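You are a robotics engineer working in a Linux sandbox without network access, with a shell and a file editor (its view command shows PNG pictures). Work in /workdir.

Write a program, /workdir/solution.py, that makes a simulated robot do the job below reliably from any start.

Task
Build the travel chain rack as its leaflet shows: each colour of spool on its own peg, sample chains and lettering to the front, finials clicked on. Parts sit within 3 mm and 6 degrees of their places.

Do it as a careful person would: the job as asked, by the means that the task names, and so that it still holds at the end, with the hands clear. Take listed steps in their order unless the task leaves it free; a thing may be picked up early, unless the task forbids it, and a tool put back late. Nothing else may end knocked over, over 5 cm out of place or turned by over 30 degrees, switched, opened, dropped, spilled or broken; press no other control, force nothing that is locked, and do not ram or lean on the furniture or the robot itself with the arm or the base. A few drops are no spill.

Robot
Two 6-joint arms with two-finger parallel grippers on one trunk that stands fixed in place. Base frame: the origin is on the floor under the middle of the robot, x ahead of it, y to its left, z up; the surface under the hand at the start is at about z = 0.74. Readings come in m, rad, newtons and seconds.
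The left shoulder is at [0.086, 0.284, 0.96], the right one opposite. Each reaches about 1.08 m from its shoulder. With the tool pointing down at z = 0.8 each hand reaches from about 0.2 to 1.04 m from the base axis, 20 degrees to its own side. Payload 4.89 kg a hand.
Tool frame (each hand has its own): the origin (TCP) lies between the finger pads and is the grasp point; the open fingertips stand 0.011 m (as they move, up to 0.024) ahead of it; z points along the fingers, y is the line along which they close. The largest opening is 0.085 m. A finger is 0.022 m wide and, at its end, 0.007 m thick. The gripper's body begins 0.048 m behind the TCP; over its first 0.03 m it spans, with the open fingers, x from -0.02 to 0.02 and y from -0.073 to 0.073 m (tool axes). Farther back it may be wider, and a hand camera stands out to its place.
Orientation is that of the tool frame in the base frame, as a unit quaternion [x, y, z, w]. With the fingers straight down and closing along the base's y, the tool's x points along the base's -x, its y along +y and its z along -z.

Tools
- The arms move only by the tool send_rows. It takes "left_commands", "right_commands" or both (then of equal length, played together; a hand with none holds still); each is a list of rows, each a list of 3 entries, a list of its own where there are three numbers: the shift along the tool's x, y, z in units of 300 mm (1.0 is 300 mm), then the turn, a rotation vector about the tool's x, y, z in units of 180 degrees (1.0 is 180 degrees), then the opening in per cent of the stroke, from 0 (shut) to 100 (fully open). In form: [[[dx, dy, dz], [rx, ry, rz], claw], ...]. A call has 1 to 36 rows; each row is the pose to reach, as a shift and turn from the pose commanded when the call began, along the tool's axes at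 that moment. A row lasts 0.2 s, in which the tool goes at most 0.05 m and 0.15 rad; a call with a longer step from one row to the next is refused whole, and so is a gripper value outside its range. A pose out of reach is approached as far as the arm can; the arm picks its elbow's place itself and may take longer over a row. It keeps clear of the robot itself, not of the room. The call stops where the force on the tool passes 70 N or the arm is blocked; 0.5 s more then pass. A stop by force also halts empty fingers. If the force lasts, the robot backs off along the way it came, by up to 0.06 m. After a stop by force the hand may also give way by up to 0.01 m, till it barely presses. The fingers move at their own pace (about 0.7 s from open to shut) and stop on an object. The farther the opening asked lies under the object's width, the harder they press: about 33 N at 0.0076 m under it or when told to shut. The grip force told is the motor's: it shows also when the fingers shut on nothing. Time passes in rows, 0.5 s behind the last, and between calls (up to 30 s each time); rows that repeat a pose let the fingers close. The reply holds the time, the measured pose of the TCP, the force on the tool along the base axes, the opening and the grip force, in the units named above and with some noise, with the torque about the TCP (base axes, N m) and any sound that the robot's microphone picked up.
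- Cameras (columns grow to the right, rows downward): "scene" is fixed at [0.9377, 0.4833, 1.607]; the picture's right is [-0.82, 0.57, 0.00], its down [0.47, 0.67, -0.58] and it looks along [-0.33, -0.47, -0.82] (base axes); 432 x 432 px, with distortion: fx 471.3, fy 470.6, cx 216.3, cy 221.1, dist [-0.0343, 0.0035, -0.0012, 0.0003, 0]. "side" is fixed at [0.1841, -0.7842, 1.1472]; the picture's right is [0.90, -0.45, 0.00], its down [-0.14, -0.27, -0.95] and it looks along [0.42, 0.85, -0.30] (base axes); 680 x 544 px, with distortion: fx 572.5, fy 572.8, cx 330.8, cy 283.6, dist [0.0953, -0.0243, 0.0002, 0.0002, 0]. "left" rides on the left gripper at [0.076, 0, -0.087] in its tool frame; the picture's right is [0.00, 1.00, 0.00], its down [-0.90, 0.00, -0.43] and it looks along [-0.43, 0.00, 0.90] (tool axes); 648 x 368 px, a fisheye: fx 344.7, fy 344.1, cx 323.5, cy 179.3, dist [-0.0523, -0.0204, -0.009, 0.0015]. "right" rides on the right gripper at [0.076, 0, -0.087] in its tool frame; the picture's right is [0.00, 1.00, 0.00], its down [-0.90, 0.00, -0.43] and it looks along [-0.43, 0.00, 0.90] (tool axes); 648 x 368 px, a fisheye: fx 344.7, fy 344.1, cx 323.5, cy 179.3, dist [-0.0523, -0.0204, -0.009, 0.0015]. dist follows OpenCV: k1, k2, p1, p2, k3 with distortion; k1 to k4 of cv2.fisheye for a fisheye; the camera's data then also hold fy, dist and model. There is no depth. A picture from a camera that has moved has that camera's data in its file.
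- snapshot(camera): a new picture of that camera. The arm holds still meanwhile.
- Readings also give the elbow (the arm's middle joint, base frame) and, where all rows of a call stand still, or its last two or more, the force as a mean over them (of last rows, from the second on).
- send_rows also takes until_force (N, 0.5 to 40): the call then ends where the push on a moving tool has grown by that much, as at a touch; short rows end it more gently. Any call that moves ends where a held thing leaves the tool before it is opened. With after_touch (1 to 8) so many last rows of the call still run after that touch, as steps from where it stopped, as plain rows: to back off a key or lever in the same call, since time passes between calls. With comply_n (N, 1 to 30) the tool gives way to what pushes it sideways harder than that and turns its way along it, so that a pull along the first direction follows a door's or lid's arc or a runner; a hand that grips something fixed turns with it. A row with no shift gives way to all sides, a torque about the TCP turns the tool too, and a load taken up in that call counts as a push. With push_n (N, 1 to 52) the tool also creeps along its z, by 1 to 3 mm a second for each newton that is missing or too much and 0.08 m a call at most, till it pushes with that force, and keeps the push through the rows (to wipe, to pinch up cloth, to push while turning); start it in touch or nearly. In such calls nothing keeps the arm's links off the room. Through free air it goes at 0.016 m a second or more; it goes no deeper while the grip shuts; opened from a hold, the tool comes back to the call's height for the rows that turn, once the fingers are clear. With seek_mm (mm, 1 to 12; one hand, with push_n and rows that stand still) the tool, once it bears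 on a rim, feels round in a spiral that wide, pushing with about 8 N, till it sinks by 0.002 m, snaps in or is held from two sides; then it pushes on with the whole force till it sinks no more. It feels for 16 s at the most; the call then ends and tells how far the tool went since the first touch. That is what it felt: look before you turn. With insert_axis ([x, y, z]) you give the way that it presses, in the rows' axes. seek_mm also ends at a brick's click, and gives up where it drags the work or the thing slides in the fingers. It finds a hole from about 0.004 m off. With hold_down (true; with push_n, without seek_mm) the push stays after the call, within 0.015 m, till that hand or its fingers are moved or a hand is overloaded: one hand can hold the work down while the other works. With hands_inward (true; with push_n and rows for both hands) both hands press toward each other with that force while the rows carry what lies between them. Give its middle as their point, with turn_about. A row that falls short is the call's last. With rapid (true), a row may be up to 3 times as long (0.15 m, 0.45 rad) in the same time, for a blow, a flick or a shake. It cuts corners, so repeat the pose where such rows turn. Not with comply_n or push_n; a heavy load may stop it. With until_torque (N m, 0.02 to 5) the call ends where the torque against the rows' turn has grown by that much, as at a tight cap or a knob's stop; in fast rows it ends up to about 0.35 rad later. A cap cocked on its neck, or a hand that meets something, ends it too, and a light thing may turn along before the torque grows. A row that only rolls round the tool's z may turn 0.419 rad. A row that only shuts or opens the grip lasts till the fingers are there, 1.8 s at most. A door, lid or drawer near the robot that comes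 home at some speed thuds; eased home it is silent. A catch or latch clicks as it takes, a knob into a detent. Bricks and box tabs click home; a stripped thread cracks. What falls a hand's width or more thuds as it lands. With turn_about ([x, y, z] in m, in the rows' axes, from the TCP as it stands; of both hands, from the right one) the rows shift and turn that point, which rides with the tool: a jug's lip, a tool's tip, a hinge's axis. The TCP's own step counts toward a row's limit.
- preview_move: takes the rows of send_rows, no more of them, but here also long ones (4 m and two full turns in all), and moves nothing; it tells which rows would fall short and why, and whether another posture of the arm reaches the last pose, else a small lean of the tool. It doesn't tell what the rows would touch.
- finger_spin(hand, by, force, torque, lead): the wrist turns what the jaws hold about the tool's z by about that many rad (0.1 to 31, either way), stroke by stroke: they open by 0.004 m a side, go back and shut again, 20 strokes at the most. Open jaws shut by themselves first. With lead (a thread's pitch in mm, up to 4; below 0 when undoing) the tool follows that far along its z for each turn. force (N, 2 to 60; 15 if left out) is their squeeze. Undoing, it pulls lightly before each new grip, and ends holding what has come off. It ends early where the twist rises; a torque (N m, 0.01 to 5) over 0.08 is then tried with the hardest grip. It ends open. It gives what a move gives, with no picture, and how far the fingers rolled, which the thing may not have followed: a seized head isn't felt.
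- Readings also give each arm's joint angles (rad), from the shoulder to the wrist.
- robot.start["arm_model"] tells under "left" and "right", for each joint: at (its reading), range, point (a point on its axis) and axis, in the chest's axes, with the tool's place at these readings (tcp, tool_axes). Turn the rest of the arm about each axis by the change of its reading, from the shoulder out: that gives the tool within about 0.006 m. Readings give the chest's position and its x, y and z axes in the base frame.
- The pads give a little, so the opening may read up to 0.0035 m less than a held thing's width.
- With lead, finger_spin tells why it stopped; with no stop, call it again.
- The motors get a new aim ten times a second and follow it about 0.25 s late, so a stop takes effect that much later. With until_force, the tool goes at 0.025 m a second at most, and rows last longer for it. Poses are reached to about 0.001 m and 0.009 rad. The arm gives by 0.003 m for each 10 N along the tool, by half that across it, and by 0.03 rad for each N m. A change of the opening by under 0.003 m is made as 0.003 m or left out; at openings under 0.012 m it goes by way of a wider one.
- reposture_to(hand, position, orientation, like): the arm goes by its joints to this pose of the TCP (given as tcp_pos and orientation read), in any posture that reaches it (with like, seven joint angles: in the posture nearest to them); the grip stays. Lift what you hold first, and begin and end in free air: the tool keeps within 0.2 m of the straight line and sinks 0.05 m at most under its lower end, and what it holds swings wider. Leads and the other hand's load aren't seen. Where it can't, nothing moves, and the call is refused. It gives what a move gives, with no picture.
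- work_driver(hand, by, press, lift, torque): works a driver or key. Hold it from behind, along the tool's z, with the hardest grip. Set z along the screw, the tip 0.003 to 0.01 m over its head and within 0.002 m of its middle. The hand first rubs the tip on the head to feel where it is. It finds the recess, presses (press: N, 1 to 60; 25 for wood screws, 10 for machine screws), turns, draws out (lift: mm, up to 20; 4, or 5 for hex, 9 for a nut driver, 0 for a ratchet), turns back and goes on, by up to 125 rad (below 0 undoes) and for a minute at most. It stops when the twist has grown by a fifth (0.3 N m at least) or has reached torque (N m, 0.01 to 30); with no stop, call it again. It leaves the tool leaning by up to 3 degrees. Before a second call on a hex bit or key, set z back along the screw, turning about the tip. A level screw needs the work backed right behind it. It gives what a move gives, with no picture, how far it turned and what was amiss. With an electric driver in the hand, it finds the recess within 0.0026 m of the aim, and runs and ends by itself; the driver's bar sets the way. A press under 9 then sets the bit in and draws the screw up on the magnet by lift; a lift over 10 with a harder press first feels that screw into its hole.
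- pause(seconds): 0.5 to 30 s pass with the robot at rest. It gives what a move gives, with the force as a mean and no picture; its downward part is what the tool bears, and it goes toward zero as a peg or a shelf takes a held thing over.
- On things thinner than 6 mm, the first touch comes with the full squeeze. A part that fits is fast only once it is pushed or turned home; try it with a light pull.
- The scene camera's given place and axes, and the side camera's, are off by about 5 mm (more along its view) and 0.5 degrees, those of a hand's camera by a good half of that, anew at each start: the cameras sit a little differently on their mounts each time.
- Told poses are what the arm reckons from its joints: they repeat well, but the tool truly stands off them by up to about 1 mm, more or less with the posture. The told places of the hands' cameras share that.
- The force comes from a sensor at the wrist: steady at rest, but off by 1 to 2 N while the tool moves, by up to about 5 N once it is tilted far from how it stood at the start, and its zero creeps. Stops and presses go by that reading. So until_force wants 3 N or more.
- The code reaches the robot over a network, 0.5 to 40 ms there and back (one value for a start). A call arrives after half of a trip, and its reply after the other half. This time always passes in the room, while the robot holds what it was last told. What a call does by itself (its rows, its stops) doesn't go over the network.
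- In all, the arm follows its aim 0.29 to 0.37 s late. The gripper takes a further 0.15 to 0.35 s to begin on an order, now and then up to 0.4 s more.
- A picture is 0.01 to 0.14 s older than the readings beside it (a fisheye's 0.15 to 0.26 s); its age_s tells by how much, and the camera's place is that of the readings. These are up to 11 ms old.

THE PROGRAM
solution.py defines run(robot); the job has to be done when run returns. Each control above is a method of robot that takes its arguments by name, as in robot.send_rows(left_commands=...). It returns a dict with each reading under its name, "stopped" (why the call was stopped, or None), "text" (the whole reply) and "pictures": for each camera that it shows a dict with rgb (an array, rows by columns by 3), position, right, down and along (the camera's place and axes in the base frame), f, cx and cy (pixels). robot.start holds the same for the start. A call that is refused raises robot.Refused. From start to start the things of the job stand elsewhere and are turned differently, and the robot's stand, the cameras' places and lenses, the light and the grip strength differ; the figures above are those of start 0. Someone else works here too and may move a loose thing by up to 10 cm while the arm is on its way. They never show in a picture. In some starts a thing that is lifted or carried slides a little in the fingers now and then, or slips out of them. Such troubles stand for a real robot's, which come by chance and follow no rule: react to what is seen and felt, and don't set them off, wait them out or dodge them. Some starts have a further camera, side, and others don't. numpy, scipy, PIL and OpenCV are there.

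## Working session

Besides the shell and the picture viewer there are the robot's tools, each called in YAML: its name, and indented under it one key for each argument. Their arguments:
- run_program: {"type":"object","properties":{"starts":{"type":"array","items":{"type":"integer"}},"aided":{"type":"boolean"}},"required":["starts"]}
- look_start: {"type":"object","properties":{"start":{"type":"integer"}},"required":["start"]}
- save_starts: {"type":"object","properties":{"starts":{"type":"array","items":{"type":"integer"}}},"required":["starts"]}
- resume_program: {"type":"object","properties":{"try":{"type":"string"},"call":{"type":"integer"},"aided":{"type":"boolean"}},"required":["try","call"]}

Start 0 reads:
clock: 0.0
left_tcp_pos: [0.6609, 0.3992, 1.0027]
left_orientation: [-0.001, 1.0, 0.0, 0.0]
left_wrist_force: [0.0, 0.0, 0.0]
left_moment: [0.0, 0.0, 0.0]
left_gripper_width: 0.0853
left_grip_force: 0.1
left_joint angles: [-0.19, 0.274, 0.0, 1.62, 1.894, 1.571, -0.188]
left_elbow: [0.1739, 0.4349, 1.369]
right_tcp_pos: [0.6795, -0.1878, 0.9945]
right_orientation: [0.0, 1.0, 0.0, 0.0]
right_wrist_force: [0.0, 0.0, 0.0]
right_moment: [0.0, 0.0, 0.0]
right_gripper_width: 0.0853
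right_grip_force: 0.1
right_joint angles: [0.155, 0.417, 0.0, 1.443, 1.861, 1.571, 0.154]
right_elbow: [0.229, -0.3869, 1.3488]
chest position: [0.0001, 0.0001, 0.9601]
chest axes: [[1.0, 0.0, 0.0], [0.0, 1.0, 0.0], [0.0, 0.0, 1.0]]
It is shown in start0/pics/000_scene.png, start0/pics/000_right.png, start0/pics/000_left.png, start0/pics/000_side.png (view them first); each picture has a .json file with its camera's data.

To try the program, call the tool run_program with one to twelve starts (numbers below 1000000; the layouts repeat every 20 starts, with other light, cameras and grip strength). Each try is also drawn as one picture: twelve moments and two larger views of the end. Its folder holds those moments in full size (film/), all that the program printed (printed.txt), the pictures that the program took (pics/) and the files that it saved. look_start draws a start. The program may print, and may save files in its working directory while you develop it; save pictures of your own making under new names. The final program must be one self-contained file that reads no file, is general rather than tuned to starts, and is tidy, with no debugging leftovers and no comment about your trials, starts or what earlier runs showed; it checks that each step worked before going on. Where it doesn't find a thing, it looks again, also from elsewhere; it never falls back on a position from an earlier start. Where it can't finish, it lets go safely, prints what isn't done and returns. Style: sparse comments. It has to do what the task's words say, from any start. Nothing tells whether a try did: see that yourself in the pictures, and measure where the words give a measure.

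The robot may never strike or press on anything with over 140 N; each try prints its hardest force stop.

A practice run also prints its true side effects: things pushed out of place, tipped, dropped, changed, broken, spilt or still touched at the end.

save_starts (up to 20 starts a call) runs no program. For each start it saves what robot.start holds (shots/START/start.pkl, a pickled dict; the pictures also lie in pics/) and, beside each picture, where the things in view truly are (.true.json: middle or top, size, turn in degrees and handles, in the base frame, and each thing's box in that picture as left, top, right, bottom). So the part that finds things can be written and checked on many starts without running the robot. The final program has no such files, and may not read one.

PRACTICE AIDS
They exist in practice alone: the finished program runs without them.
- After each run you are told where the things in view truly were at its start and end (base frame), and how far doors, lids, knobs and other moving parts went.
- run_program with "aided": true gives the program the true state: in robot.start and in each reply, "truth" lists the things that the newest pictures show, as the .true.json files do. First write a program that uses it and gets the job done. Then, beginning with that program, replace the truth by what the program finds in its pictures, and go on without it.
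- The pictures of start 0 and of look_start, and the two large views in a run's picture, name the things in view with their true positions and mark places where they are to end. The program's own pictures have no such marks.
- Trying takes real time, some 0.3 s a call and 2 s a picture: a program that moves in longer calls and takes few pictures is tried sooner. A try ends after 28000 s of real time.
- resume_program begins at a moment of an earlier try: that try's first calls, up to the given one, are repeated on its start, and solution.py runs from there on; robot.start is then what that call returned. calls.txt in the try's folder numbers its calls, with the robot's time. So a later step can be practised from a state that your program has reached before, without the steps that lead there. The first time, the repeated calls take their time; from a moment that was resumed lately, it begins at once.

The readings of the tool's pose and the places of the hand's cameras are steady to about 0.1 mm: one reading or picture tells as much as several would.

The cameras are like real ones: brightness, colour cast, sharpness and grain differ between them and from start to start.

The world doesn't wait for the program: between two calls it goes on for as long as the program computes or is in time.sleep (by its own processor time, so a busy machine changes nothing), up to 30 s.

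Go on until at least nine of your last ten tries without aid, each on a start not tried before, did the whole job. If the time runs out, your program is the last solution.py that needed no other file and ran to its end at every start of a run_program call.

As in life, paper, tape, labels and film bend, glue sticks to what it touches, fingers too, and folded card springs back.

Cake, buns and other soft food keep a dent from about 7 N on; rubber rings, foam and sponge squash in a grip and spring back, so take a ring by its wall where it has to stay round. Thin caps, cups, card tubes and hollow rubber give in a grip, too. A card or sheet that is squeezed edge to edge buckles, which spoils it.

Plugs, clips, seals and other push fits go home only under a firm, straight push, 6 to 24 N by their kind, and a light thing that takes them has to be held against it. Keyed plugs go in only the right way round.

```bash
cd /workdir && ls -laR . | head -60 && cat start0/pics/*.json; nproc; free -g; python3 -V
```

```text
.:
total 16
drwxr-xr-x  4 agent agent 4096 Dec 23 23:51 .
drwxr-xr-x 22 root  root  4096 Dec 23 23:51 ..
drwxr-xr-x  2 agent agent 4096 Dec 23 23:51 pics
drwxr-xr-x  3 agent agent 4096 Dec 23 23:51 start0

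./pics:
total 8
drwxr-xr-x 2 agent agent 4096 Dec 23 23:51 .
drwxr-xr-x 4 agent agent 4096 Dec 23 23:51 ..

./start0:
total 12
drwxr-xr-x 3 agent agent 4096 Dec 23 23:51 .
drwxr-xr-x 4 agent agent 4096 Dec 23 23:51 ..
drwxr-xr-x 2 agent agent 4096 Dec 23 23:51 pics

./start0/pics:
total 1584
drwxr-xr-x 2 agent agent   4096 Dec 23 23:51 .
drwxr-xr-x 3 agent agent   4096 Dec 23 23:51 ..
-rw-r--r-- 1 agent agent    273 Jan  1  1970 000_left.json
-rw-r--r-- 1 agent agent 367046 Jan  1  1970 000_left.png
-rw-r--r-- 1 agent agent    271 Jan  1  1970 000_right.json
-rw-r--r-- 1 agent agent 353771 Jan  1  1970 000_right.png
-rw-r--r-- 1 agent agent    274 Jan  1  1970 000_scene.json
-rw-r--r-- 1 agent agent 294010 Jan  1  1970 000_scene.png
-rw-r--r-- 1 agent agent    276 Jan  1  1970 000_side.json
-rw-r--r-- 1 agent agent 573844 Jan  1  1970 000_side.png
{"position": [0.5861, 0.3999, 1.0887], "right": [-0.0024, 1.0, -0.0006], "down": [0.9026, 0.0025, 0.4306], "along": [0.4306, 0.0005, -0.9026], "f": 344.7, "cx": 323.5, "cy": 179.3, "fy": 344.1, "dist": [-0.0523, -0.0204, -0.009, 0.0015], "model": "fisheye", "age_s": 0.196}{"position": [0.6028, -0.1873, 1.0797], "right": [-0.0019, 1.0, 0.0003], "down": [0.9022, 0.0016, 0.4313], "along": [0.4313, 0.0011, -0.9022], "f": 344.7, "cx": 323.5, "cy": 179.3, "fy": 344.1, "dist": [-0.0523, -0.0204, -0.009, 0.0015], "model": "fisheye", "age_s": 0.2}{"position": [0.9377, 0.4833, 1.607], "right": [-0.8191, 0.5736, 0.0], "down": [0.4678, 0.668, -0.5788], "along": [-0.332, -0.4741, -0.8155], "f": 471.3, "cx": 216.3, "cy": 221.1, "fy": 470.6, "dist": [-0.0343, 0.0035, -0.0012, 0.0003, 0], "model": "radial", "age_s": 0.096}{"position": [0.1841, -0.7842, 1.1472], "right": [0.8955, -0.445, 0.0], "down": [-0.1353, -0.2723, -0.9526], "along": [0.4239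, 0.8531, -0.3041], "f": 572.5, "cx": 330.8, "cy": 283.6, "fy": 572.8, "dist": [0.0953, -0.0243, 0.0002, 0.0002, 0], "model": "radial", "age_s": 0.075}2
               total        used        free      shared  buff/cache   available
Mem:               3           0           3           0           0           3
Swap:              0           0           0
Python 3.13.15
```

View /workdir/start0/pics/000_scene.png

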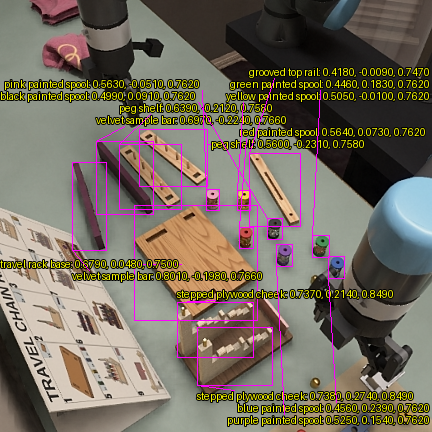

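View /workdir/start0/pics/000_right.png

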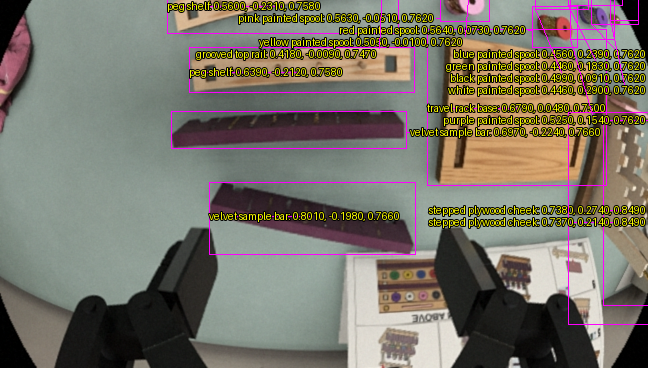

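View /workdir/start0/pics/000_left.png

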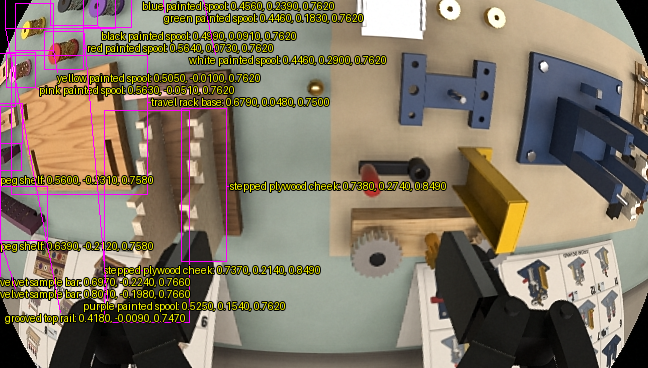

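View /workdir/start0/pics/000_side.png

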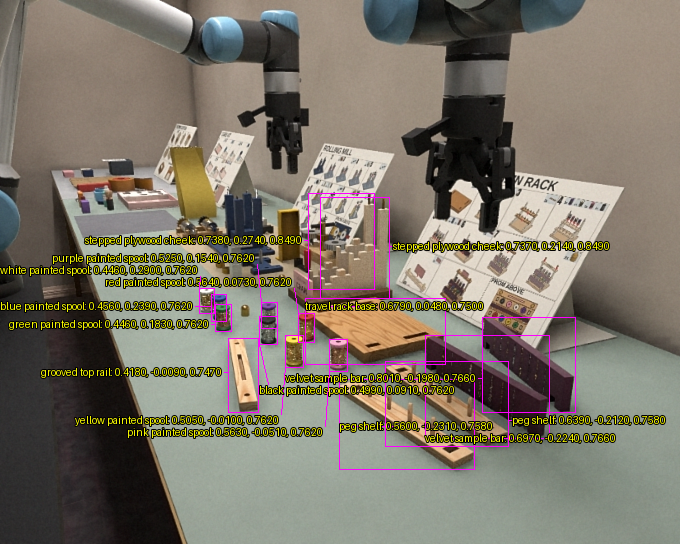

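save_starts:
  starts: [0,1,2,3,4,5,6,7,8,9,10,11,12,13,14,15,16,17,18,19]

```text
shots/0: start.pkl, pics/000_scene.true.json, pics/000_right.true.json, pics/000_left.true.json, pics/000_side.true.json
shots/1: start.pkl, pics/000_scene.true.json, pics/000_right.true.json, pics/000_left.true.json, pics/000_side.true.json
shots/2: start.pkl, pics/000_scene.true.json, pics/000_right.true.json, pics/000_left.true.json, pics/000_side.true.json
shots/3: start.pkl, pics/000_scene.true.json, pics/000_right.true.json, pics/000_left.true.json, pics/000_side.true.json
shots/4: start.pkl, pics/000_scene.true.json, pics/000_right.true.json, pics/000_left.true.json, pics/000_side.true.json
shots/5: start.pkl, pics/000_scene.true.json, pics/000_right.true.json, pics/000_left.true.json, pics/000_side.true.json
shots/6: start.pkl, pics/000_scene.true.json, pics/000_right.true.json, pics/000_left.true.json, pics/000_side.true.json
shots/7: start.pkl, pics/000_scene.true.json, pics/000_right.true.json, pics/000_left.true.json, pics/000_side.true.json
shots/8: start.pkl, pics/000_scene.true.json, pics/000_right.true.json, pics/000_left.true.json, pics/000_side.true.json
shots/9: start.pkl, pics/000_scene.true.json, pics/000_right.true.json, pics/000_left.true.json, pics/000_side.true.json
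shots/10: start.pkl, pics/000_scene.true.json, pics/000_right.true.json, pics/000_left.true.json, pics/000_side.true.json
shots/11: start.pkl, pics/000_scene.true.json, pics/000_right.true.json, pics/000_left.true.json, pics/000_side.true.json
shots/12: start.pkl, pics/000_scene.true.json, pics/000_right.true.json, pics/000_left.true.json, pics/000_side.true.json
shots/13: start.pkl, pics/000_scene.true.json, pics/000_right.true.json, pics/000_left.true.json, pics/000_side.true.json
shots/14: start.pkl, pics/000_scene.true.json, pics/000_right.true.json, pics/000_left.true.json, pics/000_side.true.json
shots/15: start.pkl, pics/000_scene.true.json, pics/000_right.true.json, pics/000_left.true.json, pics/000_side.true.json
shots/16: start.pkl, pics/000_scene.true.json, pics/000_right.true.json, pics/000_left.true.json, pics/000_side.true.json
shots/17: start.pkl, pics/000_scene.true.json, pics/000_right.true.json, pics/000_left.true.json, pics/000_side.true.json
shots/18: start.pkl, pics/000_scene.true.json, pics/000_right.true.json, pics/000_left.true.json, pics/000_side.true.json
shots/19: start.pkl, pics/000_scene.true.json, pics/000_right.true.json, pics/000_left.true.json, pics/000_side.true.json
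```

```bash
cd /workdir && ls -la shots/0 shots/0/pics; cat shots/0/pics/000_scene.true.json; echo; python3 -c "
import pickle
d=pickle.load(open('shots/0/start.pkl','rb'))
for k,v in d.items():
    if k=='pictures':
        for c,p in v.items():
            print(c,{a:(b if a!='rgb' else b.shape) for a,b in p.items()})
    else: print(k,v)
"; pip list 2>/dev/null; which gcc g++ cc
```

```text
shots/0:
total 3048
drwxr-xr-x  3 agent agent    4096 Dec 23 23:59 .
drwxr-xr-x 22 agent agent    4096 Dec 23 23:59 ..
drwxr-xr-x  2 agent agent    4096 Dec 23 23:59 pics
-rw-r--r--  1 agent agent 3105908 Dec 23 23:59 start.pkl

shots/0/pics:
total 1540
drwxr-xr-x 2 agent agent   4096 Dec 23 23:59 .
drwxr-xr-x 3 agent agent   4096 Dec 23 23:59 ..
-rw-r--r-- 1 agent agent    273 Jan  1  1970 000_left.json
-rw-r--r-- 1 agent agent 346749 Jan  1  1970 000_left.png
-rw-r--r-- 1 agent agent   2846 Jan  1  1970 000_left.true.json
-rw-r--r-- 1 agent agent    271 Jan  1  1970 000_right.json
-rw-r--r-- 1 agent agent 335074 Jan  1  1970 000_right.png
-rw-r--r-- 1 agent agent   2860 Jan  1  1970 000_right.true.json
-rw-r--r-- 1 agent agent    274 Jan  1  1970 000_scene.json
-rw-r--r-- 1 agent agent 277328 Jan  1  1970 000_scene.png
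-rw-r--r-- 1 agent agent   2843 Jan  1  1970 000_scene.true.json
-rw-r--r-- 1 agent agent    276 Jan  1  1970 000_side.json
-rw-r--r-- 1 agent agent 572557 Jan  1  1970 000_side.png
-rw-r--r-- 1 agent agent   2874 Jan  1  1970 000_side.true.json
{"time_s": 0.0, "things": [{"name": "travel rack base", "centre": [0.679, 0.048, 0.75], "size": [0.22, 0.16, 0.021], "yaw": -89.0, "tilt": 0, "foot_top_z": [0.74, 0.761], "box": [134, 205, 257, 320]}, {"name": "stepped plywood cheek", "centre": [0.738, 0.274, 0.849], "size": [0.01, 0.152, 0.206], "yaw": -91.0, "tilt": 0, "foot_top_z": [0.746, 0.952], "box": [197, 327, 272, 385]}, {"name": "stepped plywood cheek", "centre": [0.737, 0.214, 0.849], "size": [0.01, 0.152, 0.206], "yaw": -91.0, "tilt": 0, "foot_top_z": [0.746, 0.952], "box": [177, 302, 253, 357]}, {"name": "peg shelf", "centre": [0.56, -0.231, 0.758], "size": [0.22, 0.034, 0.036], "yaw": -81.0, "tilt": 0, "foot_top_z": [0.74, 0.776], "box": [139, 129, 207, 186]}, {"name": "velvet sample bar", "centre": [0.697, -0.224, 0.766], "size": [0.22, 0.014, 0.052], "yaw": -88.0, "tilt": 0, "foot_top_z": [0.74, 0.792], "box": [96, 141, 153, 214]}, {"name": "peg shelf", "centre": [0.639, -0.212, 0.758], "size": [0.22, 0.034, 0.036], "yaw": -88.0, "tilt": 0, "foot_top_z": [0.74, 0.776], "box": [119, 144, 181, 209]}, {"name": "velvet sample bar", "centre": [0.801, -0.198, 0.766], "size": [0.22, 0.014, 0.052], "yaw": -103.0, "tilt": 0, "foot_top_z": [0.74, 0.792], "box": [72, 162, 106, 250]}, {"name": "red painted spool", "centre": [0.564, 0.073, 0.762], "size": [0.027, 0.027, 0.043], "yaw": 104.0, "tilt": 0, "foot_top_z": [0.74, 0.783], "box": [239, 227, 253, 248]}, {"name": "blue painted spool", "centre": [0.456, 0.239, 0.762], "size": [0.027, 0.027, 0.043], "yaw": -38.0, "tilt": 0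, "foot_top_z": [0.74, 0.783], "box": [328, 256, 344, 278]}, {"name": "yellow painted spool", "centre": [0.505, -0.01, 0.762], "size": [0.027, 0.027, 0.043], "yaw": 97.0, "tilt": 0, "foot_top_z": [0.74, 0.783], "box": [237, 190, 250, 210]}, {"name": "green painted spool", "centre": [0.446, 0.183, 0.762], "size": [0.027, 0.027, 0.043], "yaw": 64.0, "tilt": 0, "foot_top_z": [0.74, 0.783], "box": [312, 235, 329, 257]}, {"name": "black painted spool", "centre": [0.499, 0.091, 0.762], "size": [0.027, 0.027, 0.043], "yaw": 109.0, "tilt": 0, "foot_top_z": [0.74, 0.783], "box": [267, 218, 282, 239]}, {"name": "pink painted spool", "centre": [0.563, -0.051, 0.762], "size": [0.027, 0.027, 0.043], "yaw": 78.0, "tilt": 0, "foot_top_z": [0.74, 0.783], "box": [206, 189, 219, 210]}, {"name": "white painted spool", "centre": [0.446, 0.29, 0.762], "size": [0.027, 0.027, 0.043], "yaw": 106.0, "tilt": 0, "foot_top_z": [0.74, 0.783]}, {"name": "purple painted spool", "centre": [0.525, 0.154, 0.762], "size": [0.027, 0.027, 0.043], "yaw": 102.0, "tilt": 0, "foot_top_z": [0.74, 0.783], "box": [276, 244, 292, 266]}, {"name": "grooved top rail", "centre": [0.418, -0.009, 0.747], "size": [0.22, 0.024, 0.014], "yaw": -103.0, "tilt": 0, "foot_top_z": [0.74, 0.754], "box": [249, 153, 300, 226]}]}
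stopped None
text clock: 0.0
left_tcp_pos: [0.6609, 0.3992, 1.0027]
left_orientation: [-0.001, 1.0, 0.0, 0.0]
left_wrist_force: [0.0, 0.0, 0.0]
left_moment: [0.0, 0.0, 0.0]
left_gripper_width: 0.0853
left_grip_force: 0.1
left_joint angles: [-0.19, 0.274, 0.0, 1.62, 1.894, 1.571, -0.188]
left_elbow: [0.1739, 0.4349, 1.369]
right_tcp_pos: [0.6795, -0.1878, 0.9945]
right_orientation: [0.0, 1.0, 0.0, 0.0]
right_wrist_force: [0.0, 0.0, 0.0]
right_moment: [0.0, 0.0, 0.0]
right_gripper_width: 0.0853
right_grip_force: 0.1
right_joint angles: [0.155, 0.417, 0.0, 1.443, 1.861, 1.571, 0.154]
right_elbow: [0.229, -0.3869, 1.3488]
chest position: [0.0001, 0.0001, 0.9601]
chest axes: [[1.0, 0.0, 0.0], [0.0, 1.0, 0.0], [0.0, 0.0, 1.0]]
clock 0.0
left_tcp_pos [0.6609, 0.3992, 1.0027]
left_orientation [-0.001, 1.0, 0.0, 0.0]
left_wrist_force [0.0, 0.0, 0.0]
left_moment [0.0, 0.0, 0.0]
left_gripper_width 0.0853
left_grip_force 0.1
left_joint angles [-0.19, 0.274, 0.0, 1.62, 1.894, 1.571, -0.188]
left_elbow [0.1739, 0.4349, 1.369]
right_tcp_pos [0.6795, -0.1878, 0.9945]
right_orientation [0.0, 1.0, 0.0, 0.0]
right_wrist_force [0.0, 0.0, 0.0]
right_moment [0.0, 0.0, 0.0]
right_gripper_width 0.0853
right_grip_force 0.1
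right_joint angles [0.155, 0.417, 0.0, 1.443, 1.861, 1.571, 0.154]
right_elbow [0.229, -0.3869, 1.3488]
chest position [0.0001, 0.0001, 0.9601]
chest axes [[1.0, 0.0, 0.0], [0.0, 1.0, 0.0], [0.0, 0.0, 1.0]]
scene {'position': array([0.9377, 0.4833, 1.607 ]), 'right': array([-0.8191,  0.5736,  0.    ]), 'down': array([ 0.4678,  0.668 , -0.5788]), 'along': array([-0.332 , -0.4741, -0.8155]), 'f': 471.3, 'cx': 216.3, 'cy': 221.1, 'fy': 470.6, 'dist': array([-0.0343,  0.0035, -0.0012,  0.0003,  0.    ]), 'model': 'radial', 'age_s': 0.096, 'rgb': (432, 432, 3)}
right {'position': array([ 0.6028, -0.1873,  1.0797]), 'right': array([-1.9e-03,  1.0e+00,  3.0e-04]), 'down': array([0.9022, 0.0016, 0.4313]), 'along': array([ 0.4313,  0.0011, -0.9022]), 'f': 344.7, 'cx': 323.5, 'cy': 179.3, 'fy': 344.1, 'dist': array([-0.0523, -0.0204, -0.009 ,  0.0015]), 'model': 'fisheye', 'age_s': 0.2, 'rgb': (368, 648, 3)}
left {'position': array([0.5861, 0.3999, 1.0887]), 'right': array([-2.4e-03,  1.0e+00, -6.0e-04]), 'down': array([0.9026, 0.0025, 0.4306]), 'along': array([ 4.306e-01,  5.000e-04, -9.026e-01]), 'f': 344.7, 'cx': 323.5, 'cy': 179.3, 'fy': 344.1, 'dist': array([-0.0523, -0.0204, -0.009 ,  0.0015]), 'model': 'fisheye', 'age_s': 0.196, 'rgb': (368, 648, 3)}
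side {'position': array([ 0.1841, -0.7842,  1.1472]), 'right': array([ 0.8955, -0.445 ,  0.    ]), 'down': array([-0.1353, -0.2723, -0.9526]), 'along': array([ 0.4239,  0.8531, -0.3041]), 'f': 572.5, 'cx': 330.8, 'cy': 283.6, 'fy': 572.8, 'dist': array([ 0.0953, -0.0243,  0.0002,  0.0002,  0.    ]), 'model': 'radial', 'age_s': 0.075, 'rgb': (544, 680, 3)}
arm_model {'left': {'at': [-0.19024, 0.27332, 0.0, 1.62019, 1.89281, 1.57045, -0.18919], 'range': [[-2.96706, 2.96706], [-1.65806, 1.95477], [0.0, 0.0], [0.03491, 2.86234], [-1.15192, 4.76475], [-2.96706, 2.96706], [-3.05433, 3.05433]], 'point': [[0.06, 0.42, 0.0], [0.0861, 0.2845, 0.0], [0.0861, 0.2845, 0.0], [0.174, 0.4348, 0.4092], [0.539, 0.5051, 0.2849], [0.5631, 0.3804, 0.2849], [0.6612, 0.3993, 0.1849]], 'axis': [[0.0, 0.0, -1.0], [-0.1891, 0.9819, 0.0], [0.0, 0.0, 0.0], [-0.1891, 0.9819, 0.0], [0.1891, -0.9819, 0.0], [0.9819, 0.1891, -0.0006], [0.0005, 0.0005, 1.0]], 'slides': [False, False, False, False, False, False, False], 'tcp': [0.6611, 0.3992, 0.0428], 'tool_axes': [[-1.0, -0.0011, 0.0005], [-0.0011, 1.0, -0.0005], [-0.0005, -0.0005, -1.0]]}, 'right': {'at': [0.15464, 0.41678, 0.0, 1.44391, 1.86104, 1.5708, 0.15411], 'range': [[-2.96706, 2.96706], [-1.65806, 1.95477], [0.0, 0.0], [0.03491, 2.86234], [-1.15192, 4.76475], [-2.96706, 2.96706], [-3.05433, 3.05433]], 'point': [[0.06, -0.42, 0.0], [0.0387, -0.2836, 0.0], [0.0387, -0.2836, 0.0], [0.2289, -0.3866, 0.3886], [0.6001, -0.3287, 0.2766], [0.5805, -0.2032, 0.2766], [0.6794, -0.1878, 0.1766]], 'axis': [[0.0, 0.0, 1.0], [-0.1541, 0.9881, 0.0], [0.0, 0.0, 0.0], [-0.1541, 0.9881, 0.0], [0.1541, -0.9881, 0.0], [-0.9881, -0.1541, -0.0004], [0.0004, 0.0001, -1.0]], 'slides': [False, False, False, False, False, False, False], 'tcp': [0.6794, -0.1878, 0.0346],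 'tool_axes': [[-1.0, -0.0005, -0.0004], [-0.0005, 1.0, 0.0001], [0.0004, 0.0001, -1.0]]}}which: no gcc in (/usr/local/sbin:/usr/local/bin:/usr/sbin:/usr/bin:/sbin:/bin)
which: no g++ in (/usr/local/sbin:/usr/local/bin:/usr/sbin:/usr/bin:/sbin:/bin)
which: no cc in (/usr/local/sbin:/usr/local/bin:/usr/sbin:/usr/bin:/sbin:/bin)
```

```bash
cd /workdir && python3 -c "
import numpy, scipy, cv2, PIL
print(numpy.__version__, scipy.__version__, cv2.__version__, PIL.__version__)
import pkgutil
print(sorted(m.name for m in pkgutil.iter_modules() if 'site-packages' in str(m.module_finder)))
"
mkdir -p dev v; cat > dev/all.py <<'E'
import json,pickle,glob,cv2,numpy as np
for s in range(20):
    d=pickle.load(open(f'shots/{s}/start.pkl','rb'))
    print('==',s,d['left_tcp_pos'],d['right_tcp_pos'],d['chest position'],d['chest axes'][0], list(d['pictures']))
    for c,p in d['pictures'].items(): print('   ',c,p['position'],p['along'],p['rgb'].shape,p['f'],p['model'] if 'model' in p else '')
    T={}
    for f in glob.glob(f'shots/{s}/pics/*.true.json'):
        for t in json.load(open(f))['things']:
            T[(t['name'],tuple(t['centre']))]=t
    for k in sorted(T):
        t=T[k]
        if 'spool' in k[0]: print('  ',k[0].split()[0],t['centre'][:2],end='')
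    print()
    for k in sorted(T):
        t=T[k]
        if 'spool' not in k[0]: print('  ',k[0],t['centre'],t['size'],t['yaw'],t['tilt'])
E
python3 dev/all.py > v/all.txt; head -75 v/all.txt
```

```text
2.3.5 1.16.1 4.12.0 12.3.0
['OpenGL', 'PIL', 'absl', 'etils', 'fsspec', 'glfw', 'importlib_resources', 'mujoco', 'numpy', 'scipy', 'typing_extensions', 'zipp']
== 0 [0.6609, 0.3992, 1.0027] [0.6795, -0.1878, 0.9945] [0.0001, 0.0001, 0.9601] [1.0, 0.0, 0.0] ['scene', 'right', 'left', 'side']
    scene [0.9377 0.4833 1.607 ] [-0.332  -0.4741 -0.8155] (432, 432, 3) 471.3 radial
    right [ 0.6028 -0.1873  1.0797] [ 0.4313  0.0011 -0.9022] (368, 648, 3) 344.7 fisheye
    left [0.5861 0.3999 1.0887] [ 4.306e-01  5.000e-04 -9.026e-01] (368, 648, 3) 344.7 fisheye
    side [ 0.1841 -0.7842  1.1472] [ 0.4239  0.8531 -0.3041] (544, 680, 3) 572.5 radial
   black [0.499, 0.091]   blue [0.456, 0.239]   green [0.446, 0.183]   pink [0.563, -0.051]   purple [0.525, 0.154]   red [0.564, 0.073]   white [0.446, 0.29]   yellow [0.505, -0.01]
   grooved top rail [0.418, -0.009, 0.747] [0.22, 0.024, 0.014] -103.0 0
   peg shelf [0.56, -0.231, 0.758] [0.22, 0.034, 0.036] -81.0 0
   peg shelf [0.639, -0.212, 0.758] [0.22, 0.034, 0.036] -88.0 0
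   stepped plywood cheek [0.737, 0.214, 0.849] [0.01, 0.152, 0.206] -91.0 0
   stepped plywood cheek [0.738, 0.274, 0.849] [0.01, 0.152, 0.206] -91.0 0
   travel rack base [0.679, 0.048, 0.75] [0.22, 0.16, 0.021] -89.0 0
   velvet sample bar [0.697, -0.224, 0.766] [0.22, 0.014, 0.052] -88.0 0
   velvet sample bar [0.801, -0.198, 0.766] [0.22, 0.014, 0.052] -103.0 0
== 1 [0.5147, 0.222, 1.0641] [0.6526, -0.2832, 0.9858] [0.0, 0.0, 0.9601] [1.0, 0.0, 0.0] ['scene', 'right', 'left', 'side']
    scene [0.8883 0.4704 1.6015] [-0.2854 -0.5102 -0.8113] (432, 432, 3) 493.3 radial
    right [ 0.5759 -0.2832  1.0712] [ 0.4293  0.0017 -0.9031] (368, 648, 3) 344.7 fisheye
    left [0.438  0.2231 1.1499] [ 0.4304  0.0015 -0.9026] (368, 648, 3) 344.7 fisheye
    side [0.0393 1.0282 1.3706] [ 0.399  -0.8111 -0.4276] (544, 680, 3) 743.2 radial
   black [0.483, 0.018]   blue [0.488, 0.093]   green [0.433, 0.042]   pink [0.507, -0.109]   purple [0.484, -0.035]   red [0.542, -0.016]   white [0.482, 0.293]   yellow [0.512, -0.164]
   grooved top rail [0.672, -0.292, 0.747] [0.22, 0.024, 0.014] -88.0 0
   peg shelf [0.402, -0.181, 0.758] [0.22, 0.034, 0.036] 92.0 0
   peg shelf [0.607, -0.284, 0.758] [0.22, 0.034, 0.036] -97.0 0
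   stepped plywood cheek [0.702, 0.15, 0.849] [0.01, 0.152, 0.206] -90.0 0
   stepped plywood cheek [0.703, 0.21, 0.849] [0.01, 0.152, 0.206] -90.0 0
   travel rack base [0.693, -0.04, 0.75] [0.22, 0.16, 0.021] 1.0 0
   velvet sample bar [0.753, -0.277, 0.766] [0.22, 0.014, 0.052] -99.0 0
   velvet sample bar [0.815, -0.289, 0.766] [0.22, 0.014, 0.052] -87.0 0
== 2 [0.5423, 0.2422, 1.0773] [0.7032, -0.2444, 0.9954] [0.0001, 0.0, 0.96] [1.0, 0.0, 0.0] ['scene', 'right', 'left', 'side']
    scene [0.3539 1.0726 1.5741] [ 0.2067 -0.8039 -0.5577] (432, 432, 3) 567.4 radial
    right [ 0.6269 -0.244   1.0807] [ 0.4296 -0.     -0.903 ] (368, 648, 3) 344.7 fisheye
    left [0.4671 0.2425 1.163 ] [ 4.300e-01  2.000e-04 -9.028e-01] (368, 648, 3) 344.7 fisheye
    side [-0.2661  1.3785  1.2537] [ 0.5509 -0.8018 -0.2316] (544, 680, 3) 743.2 radial
   black [0.573, 0.129]   blue [0.533, 0.221]   green [0.615, 0.197]   pink [0.594, -0.042]   purple [0.607, 0.077]   red [0.594, 0.033]   white [0.525, 0.328]   yellow [0.587, -0.148]
   grooved top rail [0.737, -0.282, 0.747] [0.22, 0.024, 0.014] 88.0 0
   peg shelf [0.479, -0.024, 0.758] [0.22, 0.034, 0.036] 77.0 0
   peg shelf [0.597, -0.295, 0.758] [0.22, 0.034, 0.036] -55.0 0
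   stepped plywood cheek [0.773, 0.193, 0.849] [0.01, 0.152, 0.206] -95.0 0
   stepped plywood cheek [0.779, 0.253, 0.849] [0.01, 0.152, 0.206] -95.0 0
   travel rack base [0.739, 0.005, 0.75] [0.22, 0.16, 0.021] 78.0 0
   velvet sample bar [0.8, -0.245, 0.766] [0.22, 0.014, 0.052] -90.0 0
   velvet sample bar [0.95, -0.247, 0.766] [0.22, 0.014, 0.052] 129.0 0
== 3 [0.6426, 0.307, 1.0898] [0.6773, -0.2441, 1.0086] [0.0001, 0.0002, 0.9599] [1.0, 0.0, 0.0] ['scene', 'right', 'left', 'side']
    scene [0.9435 0.4535 1.6991] [-0.2518 -0.4695 -0.8463] (432, 432, 3) 443.7 radial
    right [ 0.6013 -0.2443  1.0937] [ 4.301e-01 -8.000e-04 -9.028e-01] (368, 648, 3) 344.7 fisheye
    left [0.5661 0.3058 1.1755] [ 4.308e-01 -8.000e-04 -9.024e-01] (368, 648, 3) 344.7 fisheye
    side [0.4315 0.8732 1.2666] [ 0.129  -0.8836 -0.4501] (544, 680, 3) 633.4 radial
   black [0.623, 0.213]   blue [0.486, 0.214]   green [0.564, 0.212]   pink [0.511, -0.046]   purple [0.582, 0.141]   red [0.545, 0.025]   white [0.417, 0.236]   yellow [0.608, -0.158]
   grooved top rail [0.623, -0.335, 0.747] [0.22, 0.024, 0.014] 50.0 0
   peg shelf [0.4, -0.138, 0.758] [0.22, 0.034, 0.036] -89.0 0
   peg shelf [0.492, -0.297, 0.758] [0.22, 0.034, 0.036] 89.0 0
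   stepped plywood cheek [0.771, 0.248, 0.849] [0.01, 0.152, 0.206] -88.0 0
   stepped plywood cheek [0.774, 0.188, 0.849] [0.01, 0.152, 0.206] -88.0 0
   travel rack base [0.723, -0.004, 0.75] [0.22, 0.16, 0.021] 18.0 0
   velvet sample bar [0.741, -0.326, 0.766] [0.22, 0.014, 0.052] 84.0 0
   velvet sample bar [0.875, -0.32, 0.766] [0.22, 0.014, 0.052] 59.0 0
== 4 [0.5409, 0.1481, 1.0892] [0.5237, -0.2005, 1.0006] [-0.0001, -0.0001, 0.9601] [1.0, 0.0, 0.0] ['scene', 'right', 'left', 'side']
    scene [0.4122 0.7079 1.4348] [ 0.2447 -0.7599 -0.6022] (432, 432, 3) 464.6 radial
    right [ 0.4473 -0.2003  1.086 ] [ 0.4296  0.0014 -0.903 ] (368, 648, 3) 344.7 fisheye
    left [0.4654 0.1477 1.1749] [ 4.318e-01 -3.000e-04 -9.020e-01] (368, 648, 3) 344.7 fisheye
    side [ 0.1574 -0.7595  1.2809] [ 0.5553  0.7    -0.4491] (544, 680, 3) 531.9 radial
   black [0.64, 0.136]   blue [0.586, 0.22]   green [0.559, 0.121]   pink [0.669, -0.111]   purple [0.573, -0.039]   red [0.693, -0.024]   white [0.672, 0.276]   yellow [0.592, -0.1]
   grooved top rail [0.778, -0.29, 0.747] [0.22, 0.024, 0.014] -92.0 0
   peg shelf [0.574, -0.278, 0.758] [0.22, 0.034, 0.036] -44.0 0
   peg shelf [0.717, -0.292, 0.758] [0.22, 0.034, 0.036] -87.0 0
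   stepped plywood cheek [0.816, 0.177, 0.849] [0.01, 0.152, 0.206] -89.0 0
   stepped plywood cheek [0.817, 0.117, 0.849] [0.01, 0.152, 0.206] -89.0 0
   travel rack base [0.808, -0.052, 0.75] [0.22, 0.16, 0.021] -90.0 0
   velvet sample bar [0.825, -0.295, 0.766] [0.22, 0.014, 0.052] -89.0 0
   velvet sample bar [0.992, -0.336, 0.766] [0.22, 0.014, 0.052] 24.0 0
== 5 [0.5461, 0.299, 1.0418] [0.6862, -0.2532, 0.9911] [0.0001, 0.0, 0.9599] [1.0, 0.0, 0.0] ['scene', 'right', 'left', 'side']
    scene [0.1611 0.6523 1.4074] [ 0.4434 -0.633  -0.6346] (432, 432, 3) 414.4 radial
    right [ 0.6096 -0.2536  1.0763] [ 4.317e-01 -1.000e-04 -9.020e-01] (368, 648, 3) 344.7 fisheye
    left [0.4688 0.2996 1.1275] [ 4.316e-01 -4.000e-04 -9.021e-01] (368, 648, 3) 344.7 fisheye
    side [ 0.072  -1.1275  1.351 ] [ 0.4374  0.8175 -0.3746] (544, 680, 3) 743.2 radial
```

```bash
cd /workdir && cat > dev/mont.py <<'E'
import sys,cv2,numpy as np
def mont(ims,cols,scale=1):
    ims=[cv2.resize(i,None,fx=scale,fy=scale,interpolation=cv2.INTER_CUBIC if scale>1 else cv2.INTER_AREA) for i in ims]
    h=max(i.shape[0] for i in ims);w=max(i.shape[1] for i in ims)
    rows=-(-len(ims)//cols)
    o=np.zeros((rows*h,cols*w,3),np.uint8)
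    for k,i in enumerate(ims):
        o[k//cols*h:k//cols*h+i.shape[0],k%cols*w:k%cols*w+i.shape[1]]=i
    return o
if __name__=='__main__':
    cv2.imwrite(sys.argv[1],mont([cv2.imread(f) for f in sys.argv[4:]],int(sys.argv[2]),float(sys.argv[3])))
E
python3 dev/mont.py v/m.png 4 1 shots/{0,1,2,3,4,5,6,7,8,9,10,11}/pics/000_scene.png
```

```text
(no output)
```

View /workdir/v/m.png

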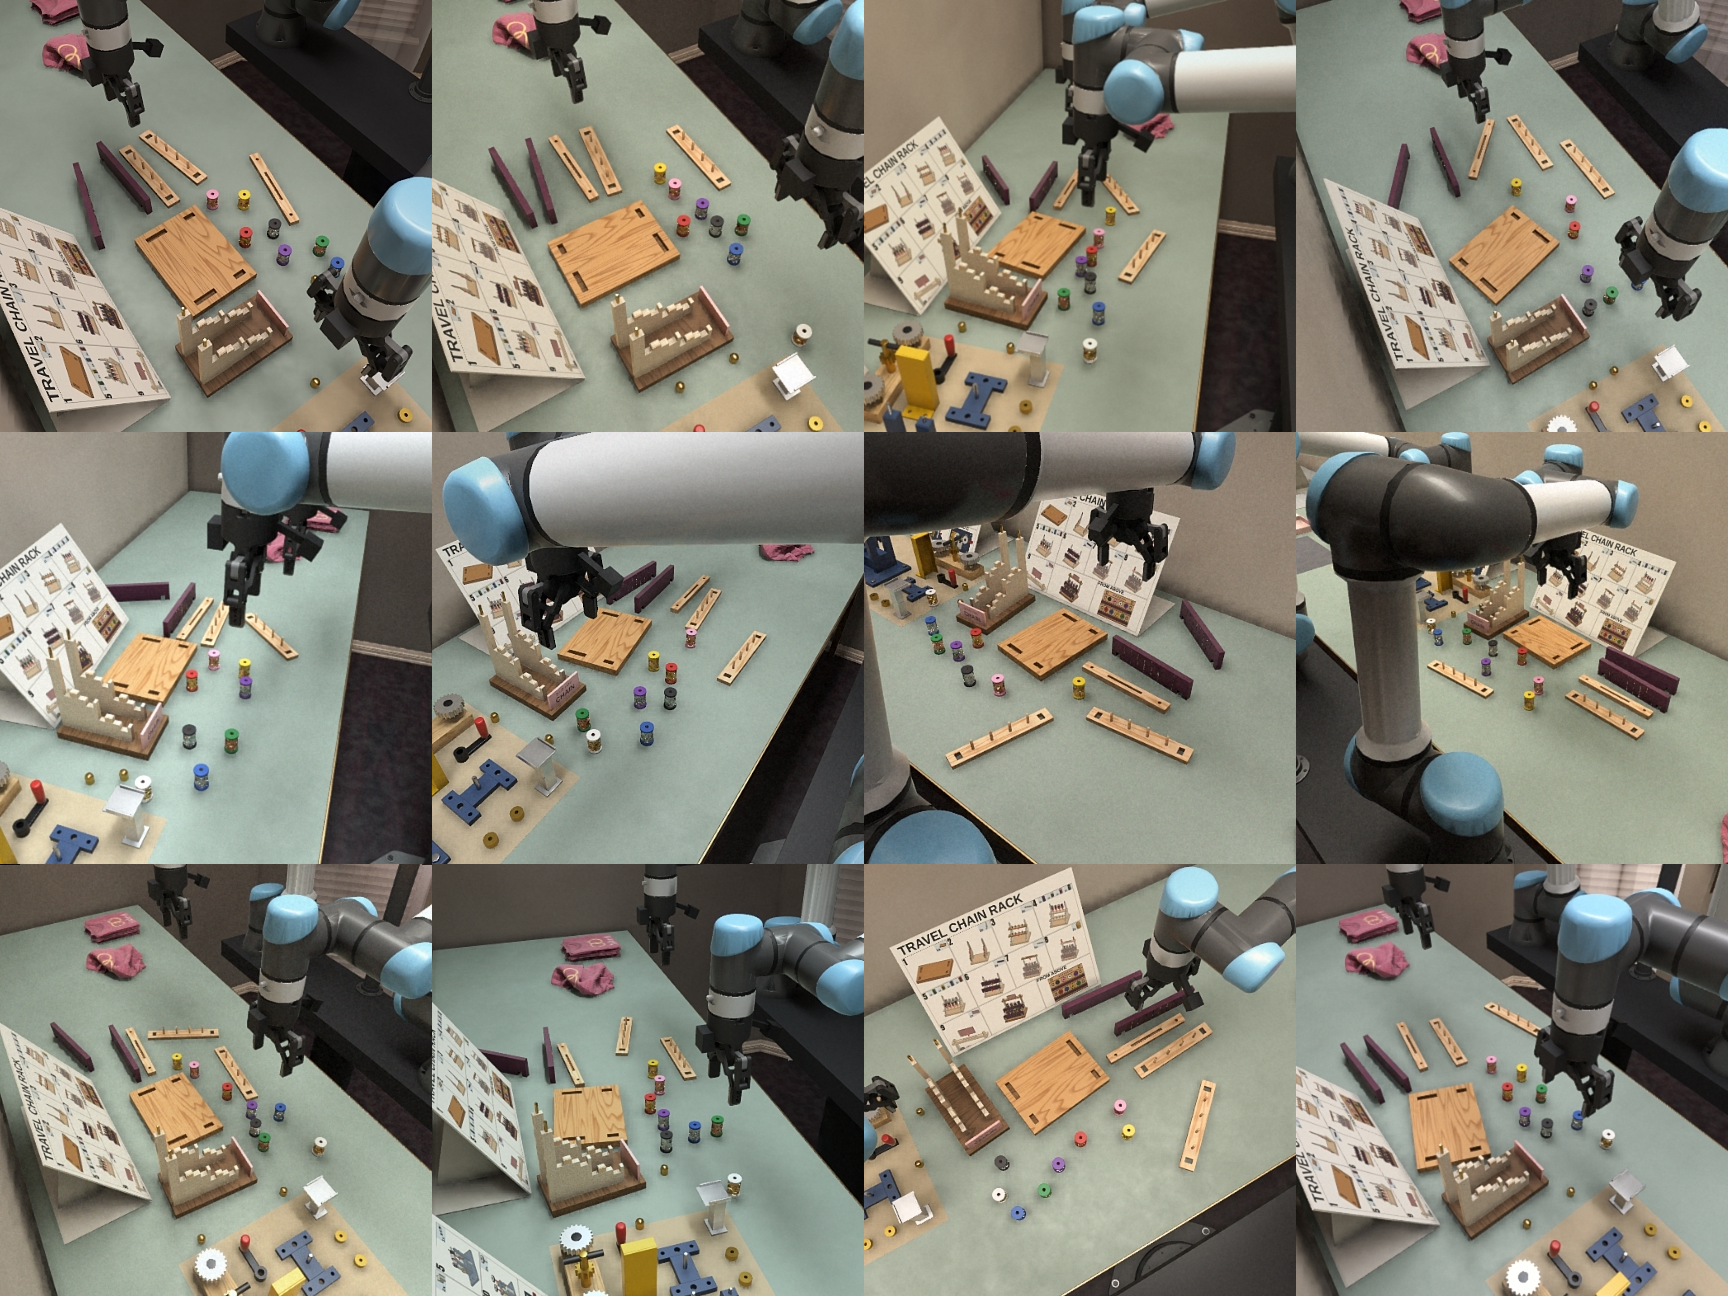

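```bash
cd /workdir && grep -E "==|base|rail|shelf|bar|cheek" v/all.txt | sed -E 's/\[0.(22|01), [0-9., ]+\]//; s/\[-?0.0[0-9]*, -?0.0[0-9]*, 0.9[0-9]*\] \[1.0, 0.0, 0.0\]//; s/stepped plywood //; s/velvet sample //; s/grooved top //; s/travel rack //; s/peg //; s/, 0.[78][0-9]*\]  /] /; s/ 0$//' | tr -d '\n' | sed 's/==/\n==/g; s/  */ /g'; echo; grep -hoE '"name": "[^"]*"' shots/*/pics/*.true.json | sort | uniq -c;  python3 dev/mont.py v/m.png 4 1 shots/{12,13,14,15,16,17,18,19}/pics/000_scene.png
```

```text
== 0 [0.6609, 0.3992, 1.0027] [0.6795, -0.1878, 0.9945] ['scene', 'right', 'left', 'side'] rail [0.418, -0.009] -103.0 shelf [0.56, -0.231] -81.0 shelf [0.639, -0.212] -88.0 cheek [0.737, 0.214] -91.0 cheek [0.738, 0.274] -91.0 base [0.679, 0.048] -89.0 bar [0.697, -0.224] -88.0 bar [0.801, -0.198] -103.0
== 1 [0.5147, 0.222, 1.0641] [0.6526, -0.2832, 0.9858] ['scene', 'right', 'left', 'side'] rail [0.672, -0.292] -88.0 shelf [0.402, -0.181] 92.0 shelf [0.607, -0.284] -97.0 cheek [0.702, 0.15] -90.0 cheek [0.703, 0.21] -90.0 base [0.693, -0.04] 1.0 bar [0.753, -0.277] -99.0 bar [0.815, -0.289] -87.0
== 2 [0.5423, 0.2422, 1.0773] [0.7032, -0.2444, 0.9954] ['scene', 'right', 'left', 'side'] rail [0.737, -0.282] 88.0 shelf [0.479, -0.024] 77.0 shelf [0.597, -0.295] -55.0 cheek [0.773, 0.193] -95.0 cheek [0.779, 0.253] -95.0 base [0.739, 0.005] 78.0 bar [0.8, -0.245] -90.0 bar [0.95, -0.247] 129.0
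== 3 [0.6426, 0.307, 1.0898] [0.6773, -0.2441, 1.0086] ['scene', 'right', 'left', 'side'] rail [0.623, -0.335] 50.0 shelf [0.4, -0.138] -89.0 shelf [0.492, -0.297] 89.0 cheek [0.771, 0.248] -88.0 cheek [0.774, 0.188] -88.0 base [0.723, -0.004] 18.0 bar [0.741, -0.326] 84.0 bar [0.875, -0.32] 59.0
== 4 [0.5409, 0.1481, 1.0892] [0.5237, -0.2005, 1.0006] ['scene', 'right', 'left', 'side'] rail [0.778, -0.29] -92.0 shelf [0.574, -0.278] -44.0 shelf [0.717, -0.292] -87.0 cheek [0.816, 0.177] -89.0 cheek [0.817, 0.117] -89.0 base [0.808, -0.052] -90.0 bar [0.825, -0.295] -89.0 bar [0.992, -0.336] 24.0
== 5 [0.5461, 0.299, 1.0418] [0.6862, -0.2532, 0.9911] ['scene', 'right', 'left', 'side'] rail [0.666, -0.312] 93.0 shelf [0.414, -0.129] 90.0 shelf [0.594, -0.262] -81.0 cheek [0.772, 0.262] -89.0 cheek [0.773, 0.202] -89.0 base [0.731, 0.01] -78.0 bar [0.755, -0.25] 95.0 bar [0.832, -0.24] -94.0
== 6 [0.6067, 0.2968, 1.0294] [0.613, -0.2781, 1.047] ['scene', 'right', 'left', 'side'] rail [0.625, -0.288] -92.0 shelf [0.36, -0.173] -19.0 shelf [0.528, -0.383] -84.0 cheek [0.689, 0.186] -88.0 cheek [0.692, 0.126] -88.0 base [0.649, -0.064] -8.0 bar [0.698, -0.307] -99.0 bar [0.879, -0.343] -130.0
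== 7 [0.5997, 0.2755, 1.018] [0.5399, -0.1512, 1.0622] ['scene', 'right', 'left', 'side'] rail [0.656, -0.269] -87.0 shelf [0.406, 0.066] -81.0 shelf [0.583, -0.291] -87.0 cheek [0.695, 0.257] -84.0 cheek [0.701, 0.198] -84.0 base [0.709, 0.03] -91.0 bar [0.71, -0.283] -91.0 bar [0.778, -0.26] 94.0
== 8 [0.5499, 0.284, 1.0072] [0.5375, -0.1598, 1.0885] ['scene', 'right', 'left', 'side'] rail [0.682, -0.157] -95.0 shelf [0.485, 0.062] 83.0 shelf [0.534, -0.162] 153.0 cheek [0.736, 0.291] -94.0 cheek [0.74, 0.351] -94.0 base [0.698, 0.111] -90.0 bar [0.73, -0.151] -91.0 bar [0.856, -0.257] -77.0
== 9 [0.562, 0.2954, 0.9847] [0.5216, -0.2061, 1.0427] ['scene', 'right', 'left', 'side'] rail [0.76, -0.243] -87.0 shelf [0.471, -0.194] 89.0 shelf [0.577, -0.359] -109.0 cheek [0.816, 0.255] -82.0 cheek [0.824, 0.195] -82.0 base [0.762, 0.006] -99.0 bar [0.809, -0.284] -95.0 bar [0.963, -0.295] -37.0
== 10 [0.6346, 0.4483, 1.0411] [0.6123, -0.1301, 0.9937] ['scene', 'right', 'left', 'side'] rail [0.626, -0.15] -88.0 shelf [0.381, -0.14] 132.0 shelf [0.566, -0.192] -85.0 cheek [0.689, 0.345] -83.0 cheek [0.697, 0.285] -83.0 base [0.637, 0.105] -82.0 bar [0.673, -0.2] -91.0 bar [0.776, -0.11] 88.0
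== 11 [0.6273, 0.3726, 1.0148] [0.6034, -0.1763, 1.0578] ['scene', 'right', 'left', 'side'] rail [0.674, -0.189] -100.0 shelf [0.365, -0.114] -79.0 shelf [0.58, -0.147] -99.0 cheek [0.76, 0.355] -89.0 cheek [0.761, 0.295] -89.0 base [0.737, 0.12] -112.0 bar [0.766, -0.145] -86.0 bar [0.834, -0.152] -88.0
== 12 [0.6978, 0.3965, 1.021] [0.551, -0.104, 1.0053] ['scene', 'right', 'left', 'side'] rail [0.678, -0.164] -94.0 shelf [0.488, -0.168] -135.0 shelf [0.622, -0.185] -91.0 cheek [0.758, 0.335] -85.0 cheek [0.763, 0.276] -85.0 base [0.711, 0.1] 171.0 bar [0.757, -0.174] -101.0 bar [0.814, -0.17] -89.0
== 13 [0.6309, 0.2712, 1.0743] [0.6492, -0.2768, 1.0792] ['scene', 'right', 'left', 'side'] rail [0.738, -0.295] -90.0 shelf [0.52, -0.268] 88.0 shelf [0.686, -0.306] -89.0 cheek [0.754, 0.135] -100.0 cheek [0.764, 0.194] -100.0 base [0.718, -0.059] -90.0 bar [0.902, -0.336] -3.0 bar [0.903, -0.401] 14.0
== 14 [0.5885, 0.376, 1.0687] [0.6179, -0.2425, 1.0223] ['scene', 'right', 'left', 'side'] rail [0.832, -0.212] -85.0 shelf [0.489, -0.07] 90.0 shelf [0.637, -0.225] -85.0 cheek [0.822, 0.256] -83.0 cheek [0.83, 0.197] -83.0 base [0.803, 0.028] 1.0 bar [0.733, -0.214] -106.0 bar [0.902, -0.204] -98.0
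== 15 [0.5355, 0.1663, 1.0723] [0.5549, -0.2977, 1.0336] ['scene', 'right', 'left', 'side'] rail [0.793, -0.386] -88.0 shelf [0.622, -0.388] 116.0 shelf [0.727, -0.361] -90.0 cheek [0.838, 0.159] -89.0 cheek [0.839, 0.099] -89.0 base [0.799, -0.1] -93.0 bar [0.837, -0.44] -87.0 bar [1.037, -0.394] 16.0
== 16 [0.5166, 0.2167, 1.0273] [0.6557, -0.2404, 1.0788] ['scene', 'right', 'left', 'side'] rail [0.746, -0.33] -90.0 shelf [0.564, -0.269] -97.0 shelf [0.669, -0.29] -82.0 cheek [0.859, 0.145] -95.0 cheek [0.865, 0.204] -95.0 base [0.791, -0.039] 92.0 bar [0.84, -0.29] -94.0 bar [0.921, -0.243] -84.0
== 17 [0.6271, 0.1453, 1.0383] [0.5454, -0.2698, 0.9887] ['scene', 'right', 'left', 'side'] rail [0.642, -0.361] -90.0 shelf [0.401, -0.393] -24.0 shelf [0.565, -0.381] -94.0 cheek [0.654, 0.069] -92.0 cheek [0.656, 0.129] -92.0 base [0.654, -0.095] -98.0 bar [0.7, -0.357] -102.0 bar [0.768, -0.345] -90.0
== 18 [0.567, 0.2552, 1.0774] [0.6528, -0.2022, 0.9946] ['scene', 'right', 'left', 'side'] rail [0.682, -0.278] -89.0 shelf [0.48, -0.27] 74.0 shelf [0.579, -0.255] -92.0 cheek [0.736, 0.176] -97.0 cheek [0.744, 0.236] -97.0 base [0.695, 0.011] -94.0 bar [0.751, -0.276] -104.0 bar [0.817, -0.185] -93.0
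== 19 [0.6498, 0.2946, 1.0831] [0.5815, -0.1801, 1.0447] ['scene', 'right', 'left', 'side'] rail [0.376, -0.137] -110.0 shelf [0.564, -0.191] -95.0 shelf [0.637, -0.206] -96.0 cheek [0.713, 0.297] -89.0 cheek [0.715, 0.237] -89.0 base [0.727, 0.062] 107.0 bar [0.736, -0.191] -106.0 bar [0.855, -0.287] 80.0
     80 "name": "black painted spool"
     80 "name": "blue painted spool"
     80 "name": "green painted spool"
     80 "name": "grooved top rail"
    160 "name": "peg shelf"
     80 "name": "pink painted spool"
     80 "name": "purple painted spool"
     80 "name": "red painted spool"
    160 "name": "stepped plywood cheek"
     80 "name": "travel rack base"
    160 "name": "velvet sample bar"
     80 "name": "white painted spool"
     80 "name": "yellow painted spool"
```

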